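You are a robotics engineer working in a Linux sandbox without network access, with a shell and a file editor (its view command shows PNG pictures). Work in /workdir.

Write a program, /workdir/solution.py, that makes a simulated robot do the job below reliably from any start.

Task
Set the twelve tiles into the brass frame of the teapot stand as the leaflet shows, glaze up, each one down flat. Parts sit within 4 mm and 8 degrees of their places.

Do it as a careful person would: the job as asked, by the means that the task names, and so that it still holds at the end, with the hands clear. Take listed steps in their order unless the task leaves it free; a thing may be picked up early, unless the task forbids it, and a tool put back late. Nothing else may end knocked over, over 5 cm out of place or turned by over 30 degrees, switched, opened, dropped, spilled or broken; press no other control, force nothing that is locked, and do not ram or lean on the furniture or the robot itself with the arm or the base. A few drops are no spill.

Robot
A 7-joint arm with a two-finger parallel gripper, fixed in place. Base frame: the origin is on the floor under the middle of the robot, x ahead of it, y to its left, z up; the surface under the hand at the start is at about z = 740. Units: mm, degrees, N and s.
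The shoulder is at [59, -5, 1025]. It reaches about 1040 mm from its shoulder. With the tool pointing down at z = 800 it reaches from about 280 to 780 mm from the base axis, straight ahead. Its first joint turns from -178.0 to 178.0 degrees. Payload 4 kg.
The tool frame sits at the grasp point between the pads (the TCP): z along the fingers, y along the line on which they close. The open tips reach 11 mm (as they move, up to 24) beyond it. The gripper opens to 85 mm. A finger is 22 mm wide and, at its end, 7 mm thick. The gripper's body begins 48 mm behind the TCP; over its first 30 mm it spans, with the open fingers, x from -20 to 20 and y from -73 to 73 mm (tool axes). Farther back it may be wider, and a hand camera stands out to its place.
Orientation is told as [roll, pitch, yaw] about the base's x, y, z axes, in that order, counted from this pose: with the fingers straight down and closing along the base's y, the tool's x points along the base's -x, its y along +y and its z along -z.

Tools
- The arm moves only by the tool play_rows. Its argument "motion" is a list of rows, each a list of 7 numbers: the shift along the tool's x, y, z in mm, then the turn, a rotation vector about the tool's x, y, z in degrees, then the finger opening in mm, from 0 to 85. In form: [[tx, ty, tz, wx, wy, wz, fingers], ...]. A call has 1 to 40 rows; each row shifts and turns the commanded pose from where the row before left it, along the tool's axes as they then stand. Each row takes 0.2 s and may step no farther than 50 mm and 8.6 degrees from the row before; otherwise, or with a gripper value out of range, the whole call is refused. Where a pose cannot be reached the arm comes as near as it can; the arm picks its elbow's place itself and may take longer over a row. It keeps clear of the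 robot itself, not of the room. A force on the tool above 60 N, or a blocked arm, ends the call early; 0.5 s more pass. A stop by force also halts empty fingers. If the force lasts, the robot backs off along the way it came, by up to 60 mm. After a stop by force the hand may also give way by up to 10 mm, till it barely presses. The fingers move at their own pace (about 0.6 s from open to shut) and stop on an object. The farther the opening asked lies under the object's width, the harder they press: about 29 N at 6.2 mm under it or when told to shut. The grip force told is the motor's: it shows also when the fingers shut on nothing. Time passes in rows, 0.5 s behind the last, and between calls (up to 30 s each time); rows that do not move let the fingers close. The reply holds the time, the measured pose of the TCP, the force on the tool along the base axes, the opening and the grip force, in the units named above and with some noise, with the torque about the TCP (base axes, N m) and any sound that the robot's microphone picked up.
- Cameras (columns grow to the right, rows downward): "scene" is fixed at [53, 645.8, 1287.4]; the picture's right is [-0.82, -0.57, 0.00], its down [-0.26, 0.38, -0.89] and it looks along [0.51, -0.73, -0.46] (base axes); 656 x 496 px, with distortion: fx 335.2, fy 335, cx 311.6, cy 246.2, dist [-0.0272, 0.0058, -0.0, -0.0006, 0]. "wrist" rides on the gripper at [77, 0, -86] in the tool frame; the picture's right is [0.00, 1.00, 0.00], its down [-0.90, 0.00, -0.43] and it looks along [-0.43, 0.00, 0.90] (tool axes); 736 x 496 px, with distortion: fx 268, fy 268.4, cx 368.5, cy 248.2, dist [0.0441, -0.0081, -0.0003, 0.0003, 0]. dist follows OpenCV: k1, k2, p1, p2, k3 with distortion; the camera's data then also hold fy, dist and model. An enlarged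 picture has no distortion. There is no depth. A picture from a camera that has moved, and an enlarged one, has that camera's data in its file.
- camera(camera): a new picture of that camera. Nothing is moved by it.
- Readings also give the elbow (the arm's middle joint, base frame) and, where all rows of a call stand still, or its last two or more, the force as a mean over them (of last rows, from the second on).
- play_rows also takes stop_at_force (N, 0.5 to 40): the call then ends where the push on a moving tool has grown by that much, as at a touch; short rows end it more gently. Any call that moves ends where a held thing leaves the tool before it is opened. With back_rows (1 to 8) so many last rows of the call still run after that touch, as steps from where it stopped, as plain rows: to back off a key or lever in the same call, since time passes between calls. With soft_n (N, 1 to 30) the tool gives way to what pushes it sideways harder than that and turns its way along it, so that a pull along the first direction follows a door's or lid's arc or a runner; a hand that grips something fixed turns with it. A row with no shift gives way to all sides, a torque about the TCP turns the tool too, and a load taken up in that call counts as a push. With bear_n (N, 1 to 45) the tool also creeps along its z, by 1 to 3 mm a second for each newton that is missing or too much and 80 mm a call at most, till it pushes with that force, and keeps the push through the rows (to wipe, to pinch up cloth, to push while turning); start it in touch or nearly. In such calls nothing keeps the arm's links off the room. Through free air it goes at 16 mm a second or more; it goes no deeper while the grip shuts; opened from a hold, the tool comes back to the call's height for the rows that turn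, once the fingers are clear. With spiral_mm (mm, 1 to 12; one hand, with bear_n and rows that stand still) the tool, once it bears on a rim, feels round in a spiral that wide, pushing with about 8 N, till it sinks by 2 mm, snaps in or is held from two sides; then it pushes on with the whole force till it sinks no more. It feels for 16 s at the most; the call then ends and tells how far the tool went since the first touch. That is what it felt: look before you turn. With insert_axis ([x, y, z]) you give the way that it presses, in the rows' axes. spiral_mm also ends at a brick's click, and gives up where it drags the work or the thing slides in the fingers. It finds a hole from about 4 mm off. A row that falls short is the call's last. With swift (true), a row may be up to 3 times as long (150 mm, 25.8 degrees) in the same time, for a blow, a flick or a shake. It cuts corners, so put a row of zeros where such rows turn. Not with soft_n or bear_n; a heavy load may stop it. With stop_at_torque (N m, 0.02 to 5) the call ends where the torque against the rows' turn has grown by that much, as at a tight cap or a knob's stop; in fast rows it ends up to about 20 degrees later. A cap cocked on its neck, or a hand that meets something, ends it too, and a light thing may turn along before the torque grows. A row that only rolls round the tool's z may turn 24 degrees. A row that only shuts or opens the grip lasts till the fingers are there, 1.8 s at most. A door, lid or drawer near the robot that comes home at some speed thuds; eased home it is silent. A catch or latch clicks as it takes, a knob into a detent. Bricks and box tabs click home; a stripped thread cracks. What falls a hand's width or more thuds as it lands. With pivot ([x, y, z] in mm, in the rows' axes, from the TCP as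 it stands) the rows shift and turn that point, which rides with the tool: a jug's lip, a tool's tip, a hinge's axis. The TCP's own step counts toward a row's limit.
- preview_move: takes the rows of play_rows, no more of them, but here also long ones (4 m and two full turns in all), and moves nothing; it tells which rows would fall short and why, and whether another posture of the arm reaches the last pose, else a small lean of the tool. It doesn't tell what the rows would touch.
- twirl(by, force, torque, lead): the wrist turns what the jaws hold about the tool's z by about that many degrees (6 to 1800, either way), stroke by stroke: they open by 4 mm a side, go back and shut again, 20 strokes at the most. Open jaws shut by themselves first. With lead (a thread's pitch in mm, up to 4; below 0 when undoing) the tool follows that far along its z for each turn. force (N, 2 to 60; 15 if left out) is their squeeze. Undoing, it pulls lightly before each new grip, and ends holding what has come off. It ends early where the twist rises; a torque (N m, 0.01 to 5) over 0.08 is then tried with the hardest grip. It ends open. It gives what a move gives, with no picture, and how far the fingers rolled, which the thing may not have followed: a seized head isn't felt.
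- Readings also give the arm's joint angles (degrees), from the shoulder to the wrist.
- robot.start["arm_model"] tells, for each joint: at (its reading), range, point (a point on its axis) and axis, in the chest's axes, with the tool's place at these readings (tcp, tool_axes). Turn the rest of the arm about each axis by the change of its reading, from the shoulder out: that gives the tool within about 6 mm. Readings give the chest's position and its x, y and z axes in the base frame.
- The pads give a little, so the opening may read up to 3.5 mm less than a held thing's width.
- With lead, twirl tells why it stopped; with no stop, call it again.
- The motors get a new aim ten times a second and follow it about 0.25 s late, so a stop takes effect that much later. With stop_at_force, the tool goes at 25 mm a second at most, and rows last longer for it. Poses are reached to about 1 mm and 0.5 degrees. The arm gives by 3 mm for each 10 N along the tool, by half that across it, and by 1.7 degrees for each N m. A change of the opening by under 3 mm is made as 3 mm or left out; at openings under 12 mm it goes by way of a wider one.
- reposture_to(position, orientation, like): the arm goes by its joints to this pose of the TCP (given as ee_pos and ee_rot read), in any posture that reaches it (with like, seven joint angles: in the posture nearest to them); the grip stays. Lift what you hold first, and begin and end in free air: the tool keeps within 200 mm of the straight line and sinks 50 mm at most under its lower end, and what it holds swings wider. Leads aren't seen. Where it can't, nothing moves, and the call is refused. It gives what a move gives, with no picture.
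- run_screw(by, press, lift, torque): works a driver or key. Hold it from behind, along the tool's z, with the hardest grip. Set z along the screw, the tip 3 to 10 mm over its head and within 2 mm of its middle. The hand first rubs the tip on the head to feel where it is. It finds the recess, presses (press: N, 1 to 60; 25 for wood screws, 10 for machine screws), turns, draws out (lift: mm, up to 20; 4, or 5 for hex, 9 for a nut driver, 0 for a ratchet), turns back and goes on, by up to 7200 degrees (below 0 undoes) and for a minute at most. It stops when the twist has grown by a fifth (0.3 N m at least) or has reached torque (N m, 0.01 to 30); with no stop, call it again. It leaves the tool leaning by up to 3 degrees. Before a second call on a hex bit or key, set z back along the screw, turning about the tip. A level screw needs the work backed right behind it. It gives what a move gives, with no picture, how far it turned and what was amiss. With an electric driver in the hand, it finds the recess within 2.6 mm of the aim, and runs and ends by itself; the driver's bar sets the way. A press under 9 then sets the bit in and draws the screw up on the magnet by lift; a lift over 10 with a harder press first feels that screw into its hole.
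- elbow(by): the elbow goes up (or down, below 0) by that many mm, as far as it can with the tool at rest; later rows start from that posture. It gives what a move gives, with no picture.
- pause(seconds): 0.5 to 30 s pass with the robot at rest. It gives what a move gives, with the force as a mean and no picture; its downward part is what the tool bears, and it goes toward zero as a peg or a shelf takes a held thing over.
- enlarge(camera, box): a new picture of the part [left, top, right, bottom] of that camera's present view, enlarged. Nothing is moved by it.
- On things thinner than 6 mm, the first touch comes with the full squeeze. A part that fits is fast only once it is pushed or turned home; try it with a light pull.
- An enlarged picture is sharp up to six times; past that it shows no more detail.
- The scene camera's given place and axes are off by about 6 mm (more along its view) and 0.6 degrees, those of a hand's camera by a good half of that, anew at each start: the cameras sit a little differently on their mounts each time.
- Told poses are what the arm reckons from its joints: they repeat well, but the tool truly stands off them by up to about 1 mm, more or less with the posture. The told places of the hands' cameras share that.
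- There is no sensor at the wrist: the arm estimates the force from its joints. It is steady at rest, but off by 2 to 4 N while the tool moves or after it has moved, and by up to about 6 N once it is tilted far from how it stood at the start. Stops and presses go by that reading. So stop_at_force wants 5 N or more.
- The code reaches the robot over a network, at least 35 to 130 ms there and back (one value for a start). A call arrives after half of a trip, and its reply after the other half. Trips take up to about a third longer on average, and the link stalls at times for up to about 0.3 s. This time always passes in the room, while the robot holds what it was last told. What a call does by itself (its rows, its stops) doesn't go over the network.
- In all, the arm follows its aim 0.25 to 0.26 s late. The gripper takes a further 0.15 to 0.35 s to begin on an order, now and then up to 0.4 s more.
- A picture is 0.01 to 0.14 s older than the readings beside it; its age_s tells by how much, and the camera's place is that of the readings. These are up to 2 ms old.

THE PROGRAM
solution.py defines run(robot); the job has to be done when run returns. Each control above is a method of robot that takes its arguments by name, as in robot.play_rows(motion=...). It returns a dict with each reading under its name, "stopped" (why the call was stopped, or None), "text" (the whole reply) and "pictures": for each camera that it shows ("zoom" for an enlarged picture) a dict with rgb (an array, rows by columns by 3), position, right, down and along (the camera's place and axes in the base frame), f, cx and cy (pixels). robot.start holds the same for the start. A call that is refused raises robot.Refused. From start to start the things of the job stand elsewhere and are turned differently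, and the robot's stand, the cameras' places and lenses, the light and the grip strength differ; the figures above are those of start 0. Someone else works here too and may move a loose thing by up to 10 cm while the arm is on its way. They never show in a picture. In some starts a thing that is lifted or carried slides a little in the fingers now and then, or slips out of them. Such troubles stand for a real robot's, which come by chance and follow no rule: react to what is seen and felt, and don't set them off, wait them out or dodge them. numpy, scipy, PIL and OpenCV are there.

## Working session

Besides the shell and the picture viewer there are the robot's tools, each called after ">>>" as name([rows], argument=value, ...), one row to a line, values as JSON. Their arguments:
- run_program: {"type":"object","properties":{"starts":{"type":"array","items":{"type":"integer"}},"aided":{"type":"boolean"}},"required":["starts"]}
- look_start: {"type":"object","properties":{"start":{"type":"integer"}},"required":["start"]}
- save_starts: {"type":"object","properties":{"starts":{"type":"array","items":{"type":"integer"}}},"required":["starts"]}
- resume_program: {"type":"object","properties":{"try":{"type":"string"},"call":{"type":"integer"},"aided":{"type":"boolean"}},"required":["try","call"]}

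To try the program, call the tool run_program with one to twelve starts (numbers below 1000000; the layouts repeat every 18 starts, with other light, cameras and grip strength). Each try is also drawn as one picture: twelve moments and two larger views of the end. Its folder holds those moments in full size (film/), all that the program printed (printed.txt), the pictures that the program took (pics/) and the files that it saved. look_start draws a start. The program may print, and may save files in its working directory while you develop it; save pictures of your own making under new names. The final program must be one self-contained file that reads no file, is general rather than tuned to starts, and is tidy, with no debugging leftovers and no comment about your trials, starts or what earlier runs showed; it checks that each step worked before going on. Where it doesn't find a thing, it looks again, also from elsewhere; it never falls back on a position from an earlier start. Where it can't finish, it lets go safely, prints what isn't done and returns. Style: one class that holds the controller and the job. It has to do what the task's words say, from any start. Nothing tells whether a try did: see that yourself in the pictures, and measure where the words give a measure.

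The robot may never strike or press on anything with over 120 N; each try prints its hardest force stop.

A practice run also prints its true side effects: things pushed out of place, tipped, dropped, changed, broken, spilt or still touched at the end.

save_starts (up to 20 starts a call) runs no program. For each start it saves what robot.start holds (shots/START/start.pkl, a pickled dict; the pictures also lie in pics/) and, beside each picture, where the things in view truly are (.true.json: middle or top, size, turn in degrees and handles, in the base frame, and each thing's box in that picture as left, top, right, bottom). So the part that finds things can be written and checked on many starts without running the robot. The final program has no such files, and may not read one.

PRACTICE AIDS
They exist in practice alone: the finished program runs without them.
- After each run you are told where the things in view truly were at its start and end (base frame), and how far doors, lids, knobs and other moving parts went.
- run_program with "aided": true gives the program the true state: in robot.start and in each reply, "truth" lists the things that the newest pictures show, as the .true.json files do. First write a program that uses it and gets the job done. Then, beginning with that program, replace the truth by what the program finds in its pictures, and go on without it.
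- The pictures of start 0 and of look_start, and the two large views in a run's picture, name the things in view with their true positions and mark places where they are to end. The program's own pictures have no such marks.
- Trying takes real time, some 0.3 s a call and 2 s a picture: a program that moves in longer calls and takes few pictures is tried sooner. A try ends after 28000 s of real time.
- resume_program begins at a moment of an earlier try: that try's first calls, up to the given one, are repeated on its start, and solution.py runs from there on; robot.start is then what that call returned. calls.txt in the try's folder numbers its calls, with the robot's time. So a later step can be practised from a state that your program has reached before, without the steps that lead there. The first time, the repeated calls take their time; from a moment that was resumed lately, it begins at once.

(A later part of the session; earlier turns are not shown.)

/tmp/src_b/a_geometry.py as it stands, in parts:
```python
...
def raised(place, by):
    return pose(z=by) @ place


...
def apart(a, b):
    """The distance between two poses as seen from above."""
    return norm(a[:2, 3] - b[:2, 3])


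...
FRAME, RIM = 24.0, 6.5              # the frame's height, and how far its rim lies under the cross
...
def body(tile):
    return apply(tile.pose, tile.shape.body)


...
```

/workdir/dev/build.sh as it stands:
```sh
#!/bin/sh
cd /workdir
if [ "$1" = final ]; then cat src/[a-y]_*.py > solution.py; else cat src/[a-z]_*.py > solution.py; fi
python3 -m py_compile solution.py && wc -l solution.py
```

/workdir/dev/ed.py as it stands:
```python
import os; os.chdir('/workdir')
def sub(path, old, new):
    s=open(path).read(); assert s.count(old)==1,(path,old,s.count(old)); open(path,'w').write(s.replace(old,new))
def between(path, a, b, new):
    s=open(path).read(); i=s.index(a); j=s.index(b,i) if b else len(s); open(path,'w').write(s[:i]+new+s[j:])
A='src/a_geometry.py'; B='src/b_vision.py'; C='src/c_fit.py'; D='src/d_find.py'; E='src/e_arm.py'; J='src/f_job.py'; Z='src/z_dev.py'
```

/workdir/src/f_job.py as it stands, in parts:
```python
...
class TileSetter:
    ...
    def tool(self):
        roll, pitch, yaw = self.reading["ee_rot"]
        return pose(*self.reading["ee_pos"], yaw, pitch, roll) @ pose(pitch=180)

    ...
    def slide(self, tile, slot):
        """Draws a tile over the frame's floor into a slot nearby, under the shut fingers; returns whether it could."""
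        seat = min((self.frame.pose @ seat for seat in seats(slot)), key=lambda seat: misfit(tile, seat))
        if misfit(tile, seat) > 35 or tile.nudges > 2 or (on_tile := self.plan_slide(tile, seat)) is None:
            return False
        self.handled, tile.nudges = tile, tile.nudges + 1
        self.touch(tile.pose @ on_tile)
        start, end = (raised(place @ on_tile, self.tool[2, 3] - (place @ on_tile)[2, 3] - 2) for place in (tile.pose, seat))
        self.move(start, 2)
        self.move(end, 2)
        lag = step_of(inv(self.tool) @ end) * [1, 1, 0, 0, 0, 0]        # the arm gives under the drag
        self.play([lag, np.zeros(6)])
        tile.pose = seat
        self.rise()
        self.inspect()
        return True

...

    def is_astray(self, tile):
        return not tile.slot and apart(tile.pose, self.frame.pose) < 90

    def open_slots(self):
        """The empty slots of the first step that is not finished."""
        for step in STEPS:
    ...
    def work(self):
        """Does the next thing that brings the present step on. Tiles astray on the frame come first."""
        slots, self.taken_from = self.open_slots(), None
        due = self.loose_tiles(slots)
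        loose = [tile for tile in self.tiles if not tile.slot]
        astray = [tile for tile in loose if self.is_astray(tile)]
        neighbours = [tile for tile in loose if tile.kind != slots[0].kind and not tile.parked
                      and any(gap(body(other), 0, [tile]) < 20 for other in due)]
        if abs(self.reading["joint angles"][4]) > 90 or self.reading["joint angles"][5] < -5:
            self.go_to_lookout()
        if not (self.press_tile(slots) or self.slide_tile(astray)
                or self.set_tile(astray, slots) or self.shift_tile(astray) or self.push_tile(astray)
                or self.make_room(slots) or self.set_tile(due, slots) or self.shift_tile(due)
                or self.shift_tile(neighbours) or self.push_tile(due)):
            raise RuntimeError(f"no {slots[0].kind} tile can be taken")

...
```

```bash
cd /workdir && for d in runs/031_start*; do echo "== $d"; grep "TOOK\|TROUBLE\|PARKED\|SABOT\|SLID\|NUDGED\|CHECK" $d/log.txt | grep -B4 -A2 "SLID " | cut -c1-260; done | head -120
```

```text
== runs/031_start0
== runs/031_start1
[93 174s] TOOK black (730.08 305.35 759.30 y87.0 t0.0) grip 40.4 cost -4 lean 20 hold [-2.15 -0.37 14.54]
[109 194s] CHECK 2 c+0.6-0.3/0.97 c+0.3-0.2/0.96 c!+1.9+4.8/0.94 J 1.5 3.3 1.8 3.3
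[109 194s] SLIDEPLAN (691.12 56.27 763.17 y97.0 t2.0) (695.95 54.54 764.29 y91.7 t0.0) (-8.00 -8.00 23.68 y-90.0 t0.0) 1.3s
[120 212s] CHECK 3 c+0.6-0.3/0.98 c+0.4-0.2/0.96 c-1.0+1.7/0.97 J 1.5 3.3 1.8 0.9
[120 212s] SLID corner
[125 220s] TOOK black (736.07 405.04 759.30 y-179.7 t0.0) grip 40.4 cost -7 lean 15 hold [-2.76 -0.53 18. ]
[139 241s] CHECK 4 c+0.6-0.4/0.97 c+0.3-0.3/0.96 c+0.5+0.5/0.98 c-1.0+1.6/0.97 J 1.5 1.9 1.9 1.0
--
[202 332s] TOOK teal (662.75 407.10 759.30 y90.9 t0.0) grip 16.76 cost -26 lean 5 hold [ 6.7 0.25 14.53]
[222 365s] CHECK 8 e+0.3-0.7/0.94 c+0.6-0.3/0.96 e+0.5+0.5/0.95 c+0.4-0.2/0.96 e-0.8+0.0/0.94 e+0.2+0.5/0.92 c+0.5+0.4/0.96 c-1.0+1.6/0.97 J 1.4 1.6 1.8 0.8
[222 365s] SLIDEPLAN (694.50 53.07 764.44 y92.5 t0.0) (696.12 54.09 764.44 y91.7 t0.0) (-8.00 -8.00 23.68 y-90.0 t0.0) 2.0s
[233 384s] CHECK 8 e+0.3-0.7/0.94 c+0.6-0.3/0.98 e+0.4+0.4/0.96 c+0.4-0.2/0.96 e-0.8-0.1/0.93 e+0.2+0.5/0.91 c+0.5+0.4/0.97 c-0.6-0.2/0.97 J 1.5 1.7 1.8 1.7
[233 384s] SLID corner
[233 384s] NUDGED
[238 393s] TOOK yellow (570.60 -80.15 759.32 y9.9 t0.0) grip 55.0 cost -30 lean 0 hold [-0.48 0.14 11.08]
--
[334 584s] TOOK black (663.04 -77.48 759.32 y131.0 t0.0) grip 40.4 cost -23 lean 0 hold [ 0.01 0.02 17.18]
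[352 612s] CHECK 7 e+0.3-0.7/0.94 c+0.6-0.3/0.97 e+0.4+0.4/0.96 c!+2.6-3.3/0.96 e-0.7-0.0/0.94 e+0.4+0.8/0.92 c+0.5+0.4/0.97 c-0.5-0.2/0.97 J 2.1 1.6 1.8 1.7
[352 612s] SLIDEPLAN (604.08 54.04 764.32 y2.1 t0.0) (600.90 51.34 764.32 y1.7 t0.0) (-8.00 -8.00 23.68 y0.0 t0.0) 3.9s
[363 630s] CHECK 8 e+0.3-0.7/0.94 c+0.6-0.3/0.97 e+0.4+0.4/0.96 c-0.3+1.1/0.97 e-0.7+0.0/0.94 e+0.4+0.8/0.91 c+0.5+0.4/0.98 c-0.5-0.2/0.97 J 1.8 1.7 1.7 1.7
[363 630s] SLID corner
[368 641s] TOOK blue (567.23 -185.98 759.32 y35.8 t0.0) grip 55.0 cost -29 lean 0 hold [-0.36 0.29 11.08]
[382 657s] CHECK 9 e+0.6-0.9/0.94 c+0.6-0.3/0.96 e+0.5+0.5/0.96 c-0.3+1.2/0.96 e-0.7+0.0/0.94 e+0.4+0.9/0.91 c+0.6+0.5/0.97 c-0.4-0.4/0.98 s+0.6-0.4/0.95 J 1.9 1.6 1.6
== runs/031_start2
== runs/031_start3
[260 458s] TROUBLE in insert the tile slipped out of the fingers
[285 527s] CHECK 8 c-0.1-0.8/0.97 c-0.1-0.2/0.98 c+0.9-0.9/0.97 c+0.4-1.0/0.98 e!+6.3+2.7/0.96 s-0.1-0.0/0.96 e-0.3-0.3/0.96 e+0.6-0.8/0.96 e-0.1+0.3/0.94 J 1.1 1.6 1.6
[285 527s] SLIDEPLAN (637.70 128.47 764.76 y33.6 t0.3) (642.74 123.88 763.90 y24.1 t0.0) (0.00 -6.00 23.68 y-15.0 t0.0) 9.3s
[296 548s] CHECK 9 c-0.1-0.7/0.97 c-0.1-0.1/0.97 c+0.9-0.9/0.98 c+0.4-1.0/0.98 e+0.3+1.5/0.95 s-0.1-0.0/0.96 e-0.3-0.2/0.96 e+0.6-0.8/0.96 e-0.1+0.3/0.94 J 0.3 1.5 0.8
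[296 548s] SLID edge
[301 558s] TOOK teal (641.31 123.81 763.85 y27.2 t0.0) grip 16.76 cost -28 lean 0 hold [ 5.37 -0.44 13.65]
[309 567s] CHECK 9 c-0.1-0.8/0.98 c-0.2-0.1/0.97 c+0.8-0.9/0.96 c+0.4-1.0/0.98 e-0.8+0.1/0.96 s-0.2+0.0/0.96 e-0.3-0.2/0.96 e+0.6-0.8/0.96 e-0.1+0.3/0.94 J 1.1 1.5 1.6
== runs/031_start4
[183 301s] TOOK teal (644.87 402.31 759.11 y94.2 t0.0) grip 16.76 cost -31 lean 0 hold [ 6. -0.09 13.09]
[199 327s] CHECK 8 e-0.4-0.2/0.96 c+1.1-1.1/0.98 e+0.3-0.4/0.96 c-0.1+0.2/0.97 e-1.3+0.6/0.96 e+0.2+0.3/0.96 c-0.3+0.3/0.98 c+1.9-0.1/0.94 J 1.5 1.5 1.5 0.4
[199 327s] SLIDEPLAN (690.98 61.39 764.08 y87.0 t0.0) (690.87 59.47 764.07 y88.4 t0.0) (-8.00 -8.00 23.68 y-75.0 t0.0) 2.0s
[210 345s] CHECK 8 e-0.4-0.2/0.96 c+1.1-1.1/0.97 e+0.3-0.4/0.97 c-0.1+0.2/0.97 e-1.3+0.6/0.96 e+0.2+0.4/0.96 c-0.4+0.3/0.97 c-1.3-0.4/0.97 J 1.5 1.5 1.5 1.7
[210 345s] SLID corner
[210 345s] NUDGED
[215 354s] TOOK yellow (572.06 -90.60 759.13 y12.5 t0.0) grip 55.0 cost -30 lean 0 hold [ 0.44 -0.27 10.77]
== runs/031_start5
[228 402s] TOOK teal (662.58 456.50 759.22 y90.9 t0.0) grip 16.76 cost -20 lean 10 hold [ 6.67 0.15 16.18]
[246 432s] CHECK 8 c+1.0-0.8/0.98 e+0.3-1.1/0.96 e+0.4-0.6/0.96 c+0.3-0.9/0.92 e-0.9-0.5/0.96 e-0.0-0.2/0.94 c+1.1+1.5/0.96 c-0.9-0.3/0.92 J 1.1 1.2 1.7 0.6
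[246 432s] SLIDEPLAN (668.92 118.80 764.35 y96.2 t0.0) (670.53 117.88 764.35 y96.4 t0.0) (-8.00 -8.00 23.68 y-90.0 t0.0) 8.7s
[257 451s] CHECK 8 c+1.0-0.8/0.97 e+0.3-1.2/0.96 e+0.4-0.6/0.96 c+0.4-0.5/0.94 e-0.9-0.5/0.95 e-0.0-0.2/0.94 c-0.4-0.2/0.97 c-1.1-0.2/0.90 J 1.4 1.1 1.7 1.5
[257 451s] SLID corner
[257 451s] NUDGED
[262 460s] TOOK yellow (583.56 -33.19 759.22 y11.6 t0.0) grip 55.0 cost -30 lean 0 hold [-0.79 0.39 11.18]
--
[292 544s] TOOK yellow (587.56 122.81 772.69 y-15.1 t22.2) grip 55.0 cost 20 lean 10 hold [ 1.09 -0.15 15.12]
[300 558s] PARKED (588.87 -40.20 759.22 y-150.1 t0.0)
[300 558s] SLIDEPLAN (569.85 158.48 764.11 y-83.9 t0.0) (571.13 154.71 764.10 y-83.6 t0.0) (0.00 -6.00 23.68 y105.0 t0.0) 6.8s
[311 577s] CHECK 8 c+1.0-0.8/0.97 e+0.2-1.1/0.96 e+0.4-0.5/0.96 c-1.1+1.1/0.97 e-1.2-2.6/0.95 e+0.5+0.5/0.93 c-0.4-0.2/0.97 c+0.8-3.0/0.95 J 1.9 0.3 1.7 0.5
[311 577s] SLID edge
[311 577s] SLIDEPLAN (568.18 203.27 764.29 y-82.5 t0.0) (565.25 202.15 764.29 y-83.6 t0.0) (-8.00 -8.00 23.68 y105.0 t0.0) 5.3s
[322 596s] CHECK 8 c+1.0-0.8/0.97 e+0.3-1.2/0.96 e+0.4-0.5/0.96 c-1.1+1.2/0.97 e-1.2-2.6/0.95 e+0.5+0.5/0.94 c-0.4-0.2/0.98 c+0.4+1.2/0.97 J 1.9 1.6 1.7 0.5
[322 596s] SLID corner
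[322 596s] NUDGED
[327 606s] TOOK teal (626.23 112.67 764.20 y6.3 t0.0) grip 16.76 cost -27 lean 0 hold [ 6.02 0.41 13.7 ]
== runs/031_start6
[222 399s] TOOK teal (662.92 408.03 759.02 y90.9 t0.0) grip 16.76 cost -26 lean 5 hold [ 6.91 -0.34 14.81]
[236 423s] CHECK 8 c+0.5-0.9/0.98 e+0.1-0.5/0.96 e+0.8+0.0/0.96 c+0.2+0.3/0.95 e-0.5+0.1/0.95 e-0.1-0.1/0.92 c-0.1+0.0/0.97 c+1.2+1.9/0.94 J 1.6 1.6 1.8 0.6
[236 423s] SLIDEPLAN (682.49 72.27 764.15 y89.2 t0.0) (684.43 71.08 764.15 y89.8 t0.0) (-8.00 -8.00 23.68 y-90.0 t0.0) 4.8s
[247 443s] CHECK 8 c+0.5-0.9/0.97 e+0.1-0.5/0.95 e+0.9+0.1/0.95 c+0.3+0.3/0.96 e-0.6+0.1/0.95 e-0.1-0.1/0.92 c-0.1+0.0/0.98 c-1.1-0.9/0.97 J 1.6 1.6 1.8 1.9
[247 443s] SLID corner
[247 443s] NUDGED
[252 452s] TOOK yellow (583.68 -82.12 759.02 y11.6 t0.0) grip 55.0 cost -30 lean 0 hold [-0.29 0.12 11.28]
== runs/031_start7
== runs/031_start8
== runs/031_start9
```

```bash
cd /workdir && for d in runs/028_start* runs/027_start*; do echo "== $d $(grep -c NUDGED $d/log.txt)"; grep "CHECK 8" $d/log.txt | head -1 | cut -c1-260; done
```

```text
== runs/028_start120 0
[214 349s] CHECK 8 e-0.2+0.0/0.96 c+0.6-0.8/0.97 e+0.8+0.0/0.96 c-0.7-0.4/0.98 e-0.5+0.1/0.95 e+0.2+0.3/0.94 c+0.4+0.1/0.97 c+0.2-0.1/0.92 J 1.5 1.7 1.6 1.7
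== runs/028_start121 0
[249 449s] CHECK 8 c-0.5-0.9/0.97 e+0.1-0.5/0.96 c+0.0-0.1/0.97 e+0.0-0.0/0.96 e-0.7-0.2/0.96 e-0.4-0.4/0.96 c+0.1+0.1/0.96 c+0.0+0.8/0.97 J 1.3 1.5 1.6 1.7
== runs/028_start122 0
[252 402s] CHECK 8 c+0.3-0.4/0.97 e+0.3-0.5/0.96 e-0.1-0.7/0.96 c+0.2-0.3/0.96 e-0.4-0.3/0.96 e-0.3+0.3/0.96 c+0.0-0.6/0.96 c+0.2-0.5/0.96 J 1.4 1.4 1.6 1.6
== runs/028_start123 1
[229 373s] CHECK 8 c+0.9-1.2/0.98 e-1.2+0.4/0.97 e+0.8-0.4/0.96 c+1.1+0.5/0.98 e-0.3+0.3/0.96 e+0.1-0.1/0.96 c+0.2-0.2/0.96 c+0.8-0.3/0.97 J 1.4 1.1 0.7 1.2
== runs/028_start124 0
[245 452s] CHECK 8 c-0.8-1.0/0.97 c+0.7-1.1/0.97 c-1.7+0.5/0.97 c-0.5+0.5/0.97 e+0.3+0.3/0.97 e+0.1-1.0/0.97 e+0.1+1.1/0.96 e-0.1+0.7/0.96 J 1.3 0.8 1.8 1.6
== runs/028_start125 0
[209 354s] CHECK 8 e-0.2+0.8/0.96 c+0.1+0.4/0.96 e+0.3-0.3/0.96 e+0.4-1.2/0.93 c+0.1+0.5/0.93 c+1.1+0.9/0.97 e-1.1-0.4/0.94 c-0.3+0.3/0.97 J 1.7 1.7 1.2 1.3
== runs/028_start126 0
[212 374s] CHECK 8 e-0.8+0.6/0.93 c-0.3+0.1/0.97 c+0.2-0.0/0.96 e+0.2+0.0/0.96 e+0.4-0.8/0.98 c+0.9+1.2/0.96 c-1.0-0.1/0.96 e-0.6-0.4/0.95 J 1.6 1.7 1.3 1.5
== runs/028_start127 0
[219 374s] CHECK 8 e+0.0-0.4/0.95 c+1.1-0.5/0.97 e+0.3-0.0/0.95 c+0.4-0.4/0.95 e+0.1-0.1/0.96 e-0.3+0.5/0.93 c+0.4+1.0/0.97 c-0.1+0.0/0.97 J 1.3 1.7 1.8 1.6
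== runs/028_start128 0
[256 456s] CHECK 8 c-0.5-1.3/0.98 c+0.6-1.1/0.97 e-0.7-0.6/0.96 e+0.6-0.5/0.97 e-1.2+0.4/0.96 e+0.0+0.8/0.97 c-0.2-0.2/0.95 c-0.2+0.8/0.97 J 1.7 1.5 1.8 1.6
== runs/028_start129 0
[229 371s] CHECK 8 e+0.1-0.2/0.96 c-0.4-0.9/0.97 e-1.1+0.8/0.96 c-0.1-0.1/0.97 e-0.3+0.7/0.96 e+0.6+0.1/0.96 c-0.6+0.9/0.97 c+0.5-0.5/0.98 J 1.6 1.6 1.7 1.7
== runs/028_start130 0
[237 379s] CHECK 8 e+0.1-1.1/0.95 c+0.6-1.1/0.96 e+0.3-0.0/0.96 c-0.3-0.1/0.92 e-0.7-0.2/0.95 e+0.0+1.1/0.95 c-0.7-1.3/0.97 c+0.7-0.8/0.98 J 1.3 1.5 1.7 1.9
== runs/028_start131 0
[220 360s] CHECK 8 e+0.2-0.6/0.96 c+0.7-1.1/0.97 e+0.5+0.5/0.96 c+0.3+0.3/0.97 e-0.3+0.1/0.95 e+0.0-0.1/0.92 c+1.2+1.5/0.91 c-0.7-0.4/0.93 J 1.4 1.2 1.8 -0.0
== runs/027_start110 0
[217 352s] CHECK 8 e+0.4-0.9/0.96 c+0.2-0.2/0.96 c+0.2-0.8/0.98 e+0.6-0.5/0.96 e+0.1+0.7/0.94 e-1.1-0.3/0.95 c-0.3-0.3/0.97 c+0.2+0.4/0.97 J 1.5 1.6 1.5 1.6
== runs/027_start114 0
[226 353s] CHECK 8 e-0.1-1.0/0.95 c+0.4-1.1/0.96 e+0.7+0.4/0.96 c+0.5+0.2/0.96 e-0.7-0.3/0.94 e-0.3+0.6/0.92 c+0.9-0.1/0.93 c-0.3-1.1/0.96 J 1.0 1.5 1.9 1.8
== runs/027_start116 0
[214 368s] CHECK 8 e+0.2-0.3/0.95 c-0.8+0.2/0.96 e-0.4+0.9/0.95 e-0.7+0.0/0.95 c+0.0+0.2/0.96 c+1.1+1.2/0.96 e-0.3-0.4/0.94 c-1.1+0.8/0.96 J 1.7 1.7 1.3 1.5
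== runs/027_start118 0
[222 351s] CHECK 8 e+0.4-1.1/0.95 c-0.3-0.5/0.96 e-0.9+0.6/0.96 c+0.4-0.3/0.97 e-0.5-0.2/0.94 e+0.7-0.0/0.96 c+0.6-0.2/0.96 c+0.0-0.1/0.97 J 1.1 1.5 1.7 1.8
```

```bash
cd /workdir && cat > /tmp/e1.py <<'EOF'
from ed import *
sub(J, '''    def is_astray(self, tile):
        return not tile.slot and apart(tile.pose, self.frame.pose) < 90
''', '''    def is_astray(self, tile):
        """Whether a loose tile lies on the frame, or stands so near it that it may lean on it."""
        sticks_up = body(tile)[:, 2].max() > self.table + FRAME - 2
        return not tile.slot and apart(tile.pose, self.frame.pose) < (125 if sticks_up else 90)
''')
sub(J, '''        astray = [tile for tile in loose if self.is_astray(tile)]
''', '''        astray = sorted(filter(self.is_astray, loose), key=lambda tile: -body(tile)[:, 2].max())
''')
sub(J, '''        start, end = (raised(place @ on_tile, self.tool[2, 3] - (place @ on_tile)[2, 3] - 2) for place in (tile.pose, seat))
''', '''        start, end = tile.pose @ on_tile, seat @ on_tile
        start[2, 3] = end[2, 3] = self.tool[2, 3] - 2
''')
sub(J, '''"""Does the next thing that brings the present step on. Tiles astray on the frame come first."""''',
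 '''"""Does the next thing that brings the present step on. Tiles astray come first, from the top down."""''')
EOF
PYTHONPATH=dev python3 /tmp/e1.py && dev/build.sh && awk 'length>120' src/[a-y]*.py; sed -n 225,236p runs/031_start7/calls.txt | cut -c1-150
```

```text
1682 solution.py
225 369.8 s play_rows
226 369.9 s enlarge
227 371.0 s play_rows
228 373.0 s play_rows
229 375.1 s play_rows
230 376.7 s play_rows
231 381.4 s play_rows
232 383.0 s play_rows
233 384.4 s play_rows
234 387.0 s play_rows
235 387.9 s play_rows
236 390.8 s reposture_to
```

>>> resume_program(try="031_start7", call=235, aided=true)

```text
start 7: the program ran to its end; ended at 696 s after 181 calls; force stops 0; side effects: none; picture: runs/032_start7/film.png
truly, at the start (base frame, mm): brass tile frame middle [670.0, 184.0, 752.0], turned 82.0 degrees; black corner tile middle [730.0, -184.0, 751.0], turned 32.0 degrees; teal edge tile middle [660.0, -143.0, 751.0], turned 78.0 degrees; blue star tile middle [582.0, -144.0, 751.0], turned 82.0 degrees; black corner tile middle [730.0, 355.0, 751.0], turned 87.0 degrees; teal edge tile middle [663.0, 355.0, 751.0], turned 78.0 degrees; white star tile middle [584.0, 352.0, 751.0], turned 80.0 degrees; black corner tile middle [727.0, -40.0, 751.0], turned 96.0 degrees; teal edge tile middle [662.0, -42.0, 751.0], turned 97.0 degrees; yellow star tile middle [584.0, -38.0, 751.0], turned 101.0 degrees; black corner tile middle [795.0, 547.0, 747.0], turned -160.0 degrees; teal edge tile middle [663.0, 457.0, 751.0], turned 91.0 degrees; red star tile middle [584.0, 458.0, 751.0], turned 82.0 degrees; tile leaflet middle [390.0, 97.0, 873.0], turned 91.0 degrees
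truly, at the end (base frame, mm): brass tile frame middle [670.0, 184.0, 752.0], turned 82.0 degrees; black corner tile middle [616.0, 143.0, 756.0], turned -9.0 degrees; teal edge tile middle [678.0, 232.0, 756.0], turned 172.0 degrees; blue star tile middle [697.0, 150.0, 756.0], turned 127.0 degrees; black corner tile middle [711.0, 131.0, 756.0], turned 80.0 degrees; teal edge tile middle [664.0, 138.0, 756.0], turned -10.0 degrees; white star tile middle [706.0, 211.0, 756.0], turned 82.0 degrees; black corner tile middle [725.0, 225.0, 756.0], turned 172.0 degrees; teal edge tile middle [718.0, 178.0, 756.0], turned 81.0 degrees; yellow star tile middle [646.0, 221.0, 756.0], turned -9.0 degrees; black corner tile middle [630.0, 239.0, 756.0], turned -98.0 degrees; teal edge tile middle [623.0, 191.0, 756.0], turned -98.0 degrees; red star tile middle [636.0, 158.0, 756.0], turned 37.0 degrees; brown tile tray middle [650.0, 405.0, 745.0], turned 90.0 degrees; tile leaflet middle [390.0, 97.0, 873.0], turned 91.0 degrees; grey tile tray middle [649.0, -93.0, 745.0], turned 89.0 degrees
All twelve tiles are set.
calls 181 robot 696s real 721s
```

```bash
cd /workdir && cat runs/032_start7/printed.txt && grep "TOOK\|TROUBLE\|PARKED\|PUSHPLAN\|SABOT\|TOLD\|TILES\|SLID\|CHECK\|CAL" runs/032_start7/log.txt | cut -c1-260; tail -3 solution.py; grep -n "sticks_up" solution.py
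```

```text
All twelve tiles are set.
calls 181 robot 696s real 721s
[23 433s] CAL [-2.72 1.15 1.43 0.09 0.21 -0.06] 739.9158333394428 (671.67 183.61 763.92 y81.7 t0.0)
[60 484s] TOLD yellow (626.83 101.30 766.08 y-100.6 t28.7) 0.92
[60 484s] TILES 12 [('teal', '(678.58 229.88 763.92 y171.7 t0.0)', 0.98), ('teal', '(719.51 176.58 763.92 y81.4 t0.0)', 0.97), ('teal', '(625.71 191.69 763.92 y-97.5 t0.0)', 0.97), ('teal', '(666.11 136.76 763.92 y-9.8 t0.0)', 0.95), ('black', '(624.68 152.50 
[62 515s] CHECK 7 e-0.0+0.3/0.97 e+0.2-0.8/0.96 e+1.5+0.0/0.97 e+0.0-0.6/0.95 c!+10.1-4.7/0.93 c+0.5-0.5/0.97 c+0.1-0.2/0.98 c+0.3+0.3/0.98 J 1.3 0.9 1.5 1.4
[67 524s] TOOK yellow (626.86 101.63 766.09 y-100.6 t28.7) grip 55.0 cost -26 lean 0 hold [-0.42 0.02 11.67]
[75 539s] PARKED (620.58 -46.66 758.92 y109.0 t0.0)
[75 539s] SLIDEPLAN (623.47 152.97 763.72 y-27.5 t0.0) (617.40 143.63 763.71 y-8.3 t0.0) (-8.00 -8.00 23.68 y45.0 t0.0) 1.5s
[86 558s] CHECK 8 e+0.0+0.3/0.97 e+0.2-0.8/0.96 e+1.5+0.0/0.96 e+0.1-0.6/0.93 c-1.2+0.7/0.98 c+0.6-0.5/0.97 c+0.1-0.3/0.97 c+0.3+0.4/0.98 J 1.3 0.9 1.5 1.3
[86 558s] SLID corner
[93 572s] TOOK teal (625.48 192.24 763.70 y-97.4 t0.0) grip 16.76 cost -23 lean 0 hold [ 6.29 -0.27 13.83]
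[104 588s] CHECK 8 e+0.0+0.3/0.97 e+0.2-0.8/0.96 e+0.0+0.4/0.96 e+0.0-0.6/0.93 c-1.2+0.7/0.98 c+0.6-0.5/0.97 c+0.1-0.2/0.97 c+0.3+0.4/0.98 J 1.3 1.7 1.5 1.3
[109 598s] TOOK blue (582.52 -144.53 758.92 y36.6 t0.0) grip 55.0 cost -29 lean 0 hold [-0.66 -0.02 11.38]
[125 618s] CHECK 9 e+0.1+0.3/0.97 e+0.4-1.1/0.96 e+0.1+0.5/0.96 e+0.1-0.5/0.94 c-1.1+0.8/0.97 c+0.6-0.4/0.97 c+0.3-0.8/0.96 c+0.4+0.4/0.98 s+1.2-0.1/0.96 J 1.3 1.6 1.6
[130 627s] TOOK yellow (621.68 -46.79 758.92 y108.8 t0.0) grip 55.0 cost -30 lean 0 hold [-0.63 -0.47 10.78]
[144 644s] CHECK 10 e+1.0-1.1/0.95 e+0.5-1.2/0.96 e+0.1+0.4/0.96 e+0.1-0.6/0.94 c-1.1+0.7/0.97 c+0.6-0.5/0.97 c+0.2-0.9/0.96 c+0.6+0.2/0.99 s+1.2-0.1/0.96 s+1.7-1.5/0.95 J 1.3 1.4
[149 653s] TOOK white (585.65 351.00 758.94 y35.4 t0.0) grip 55.0 cost -29 lean 0 hold [-0.39 -0.29 11.16]
[162 668s] CHECK 11 e+1.0-0.6/0.98 e+0.4-1.1/0.97 e+0.0+0.5/0.96 e+0.1-0.6/0.93 c-1.2+0.8/0.98 c+0.7-1.1/0.98 c+0.2-0.8/0.96 c+0.6+0.2/0.99 s+1.2-0.1/0.96 s+0.8+0.3/0.97 s+1.6-1.4/0.95 J 1.3
[167 678s] TOOK red (585.49 457.63 758.92 y37.2 t0.0) grip 55.0 cost -29 lean 0 hold [-0.1 0.32 10.68]
[180 693s] CHECK 12 e+1.0-0.7/0.98 e+0.5-1.2/0.97 e+0.1+0.4/0.96 e+0.1-0.5/0.92 c-1.1+0.7/0.97 c+0.8-1.2/0.97 c+0.3-0.9/0.96 c+0.6+0.2/0.99 s+1.2-0.1/0.96 s+0.8+0.2/0.97 s+0.1-1.4/0.92 s+1.7-1.4/0.95 J
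    except Exception:
        log(_tb.format_exc()); print(_tb.format_exc()[-700:])
    print(f"calls {_S.n} robot {me.reading['time']:.0f}s real {_time.time()-_S.t0:.0f}s")
1419:        sticks_up = body(tile)[:, 2].max() > self.table + FRAME - 2
1420:        return not tile.slot and apart(tile.pose, self.frame.pose) < (125 if sticks_up else 90)
```

View /workdir/runs/032_start7/film.png

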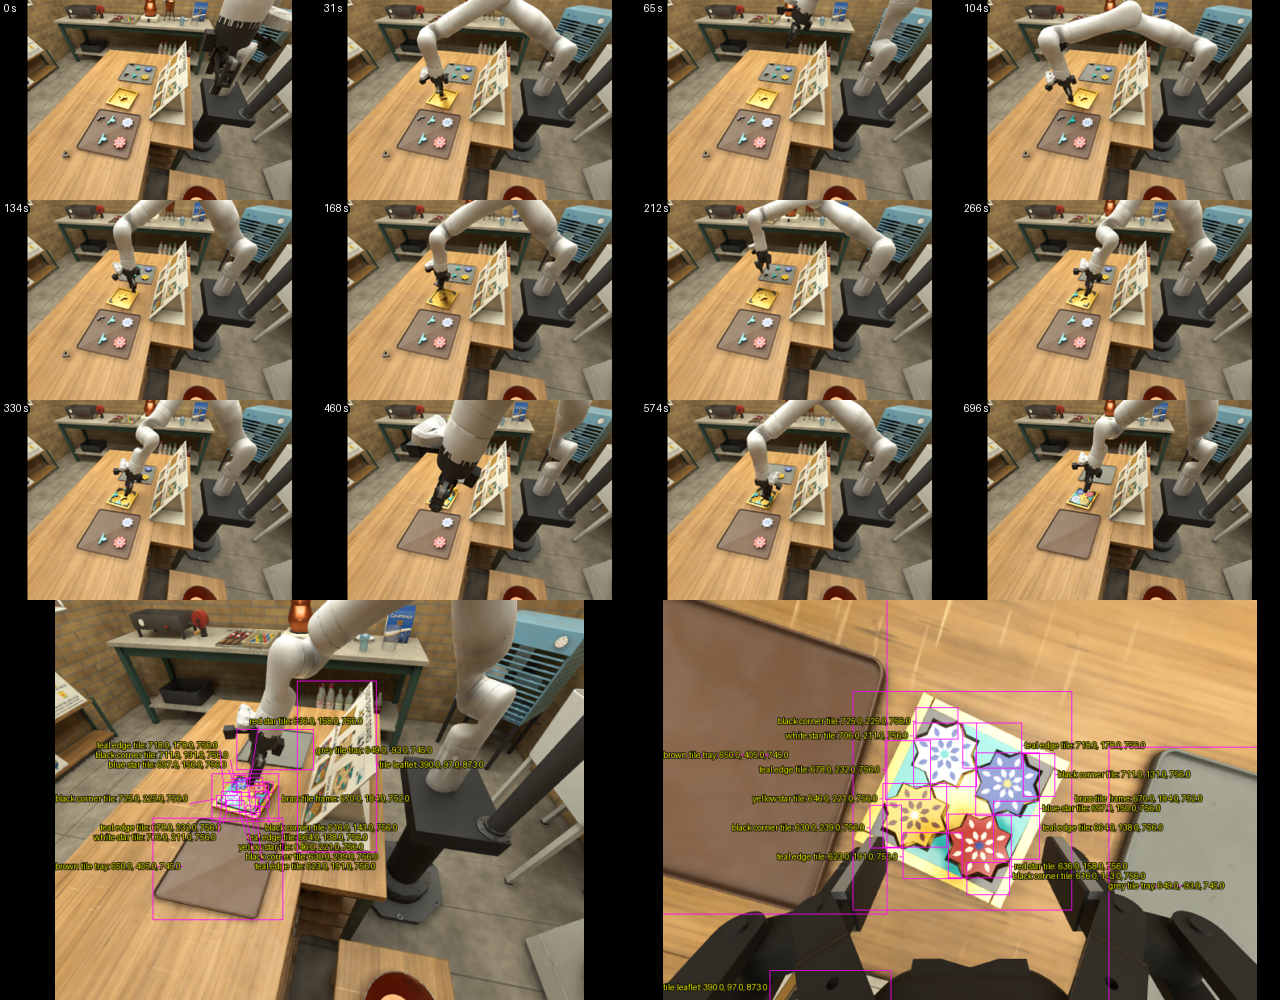

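```bash
cd /workdir && dev/build.sh final && awk 'length>120' solution.py; grep -c "^class " solution.py; grep -n "DROPS\|truth\|open(\|_log\|pickle" solution.py; cp solution.py /tmp/final_c.py; rm -rf /tmp/src_c; cp -r src /tmp/src_c; python3 -m pyflakes solution.py 2>&1 | head; md5sum solution.py
```

```text
1575 solution.py
1
python3.13: No module named pyflakes
fdf732f97b1e909202e49a7ed8b9d448  solution.py
```

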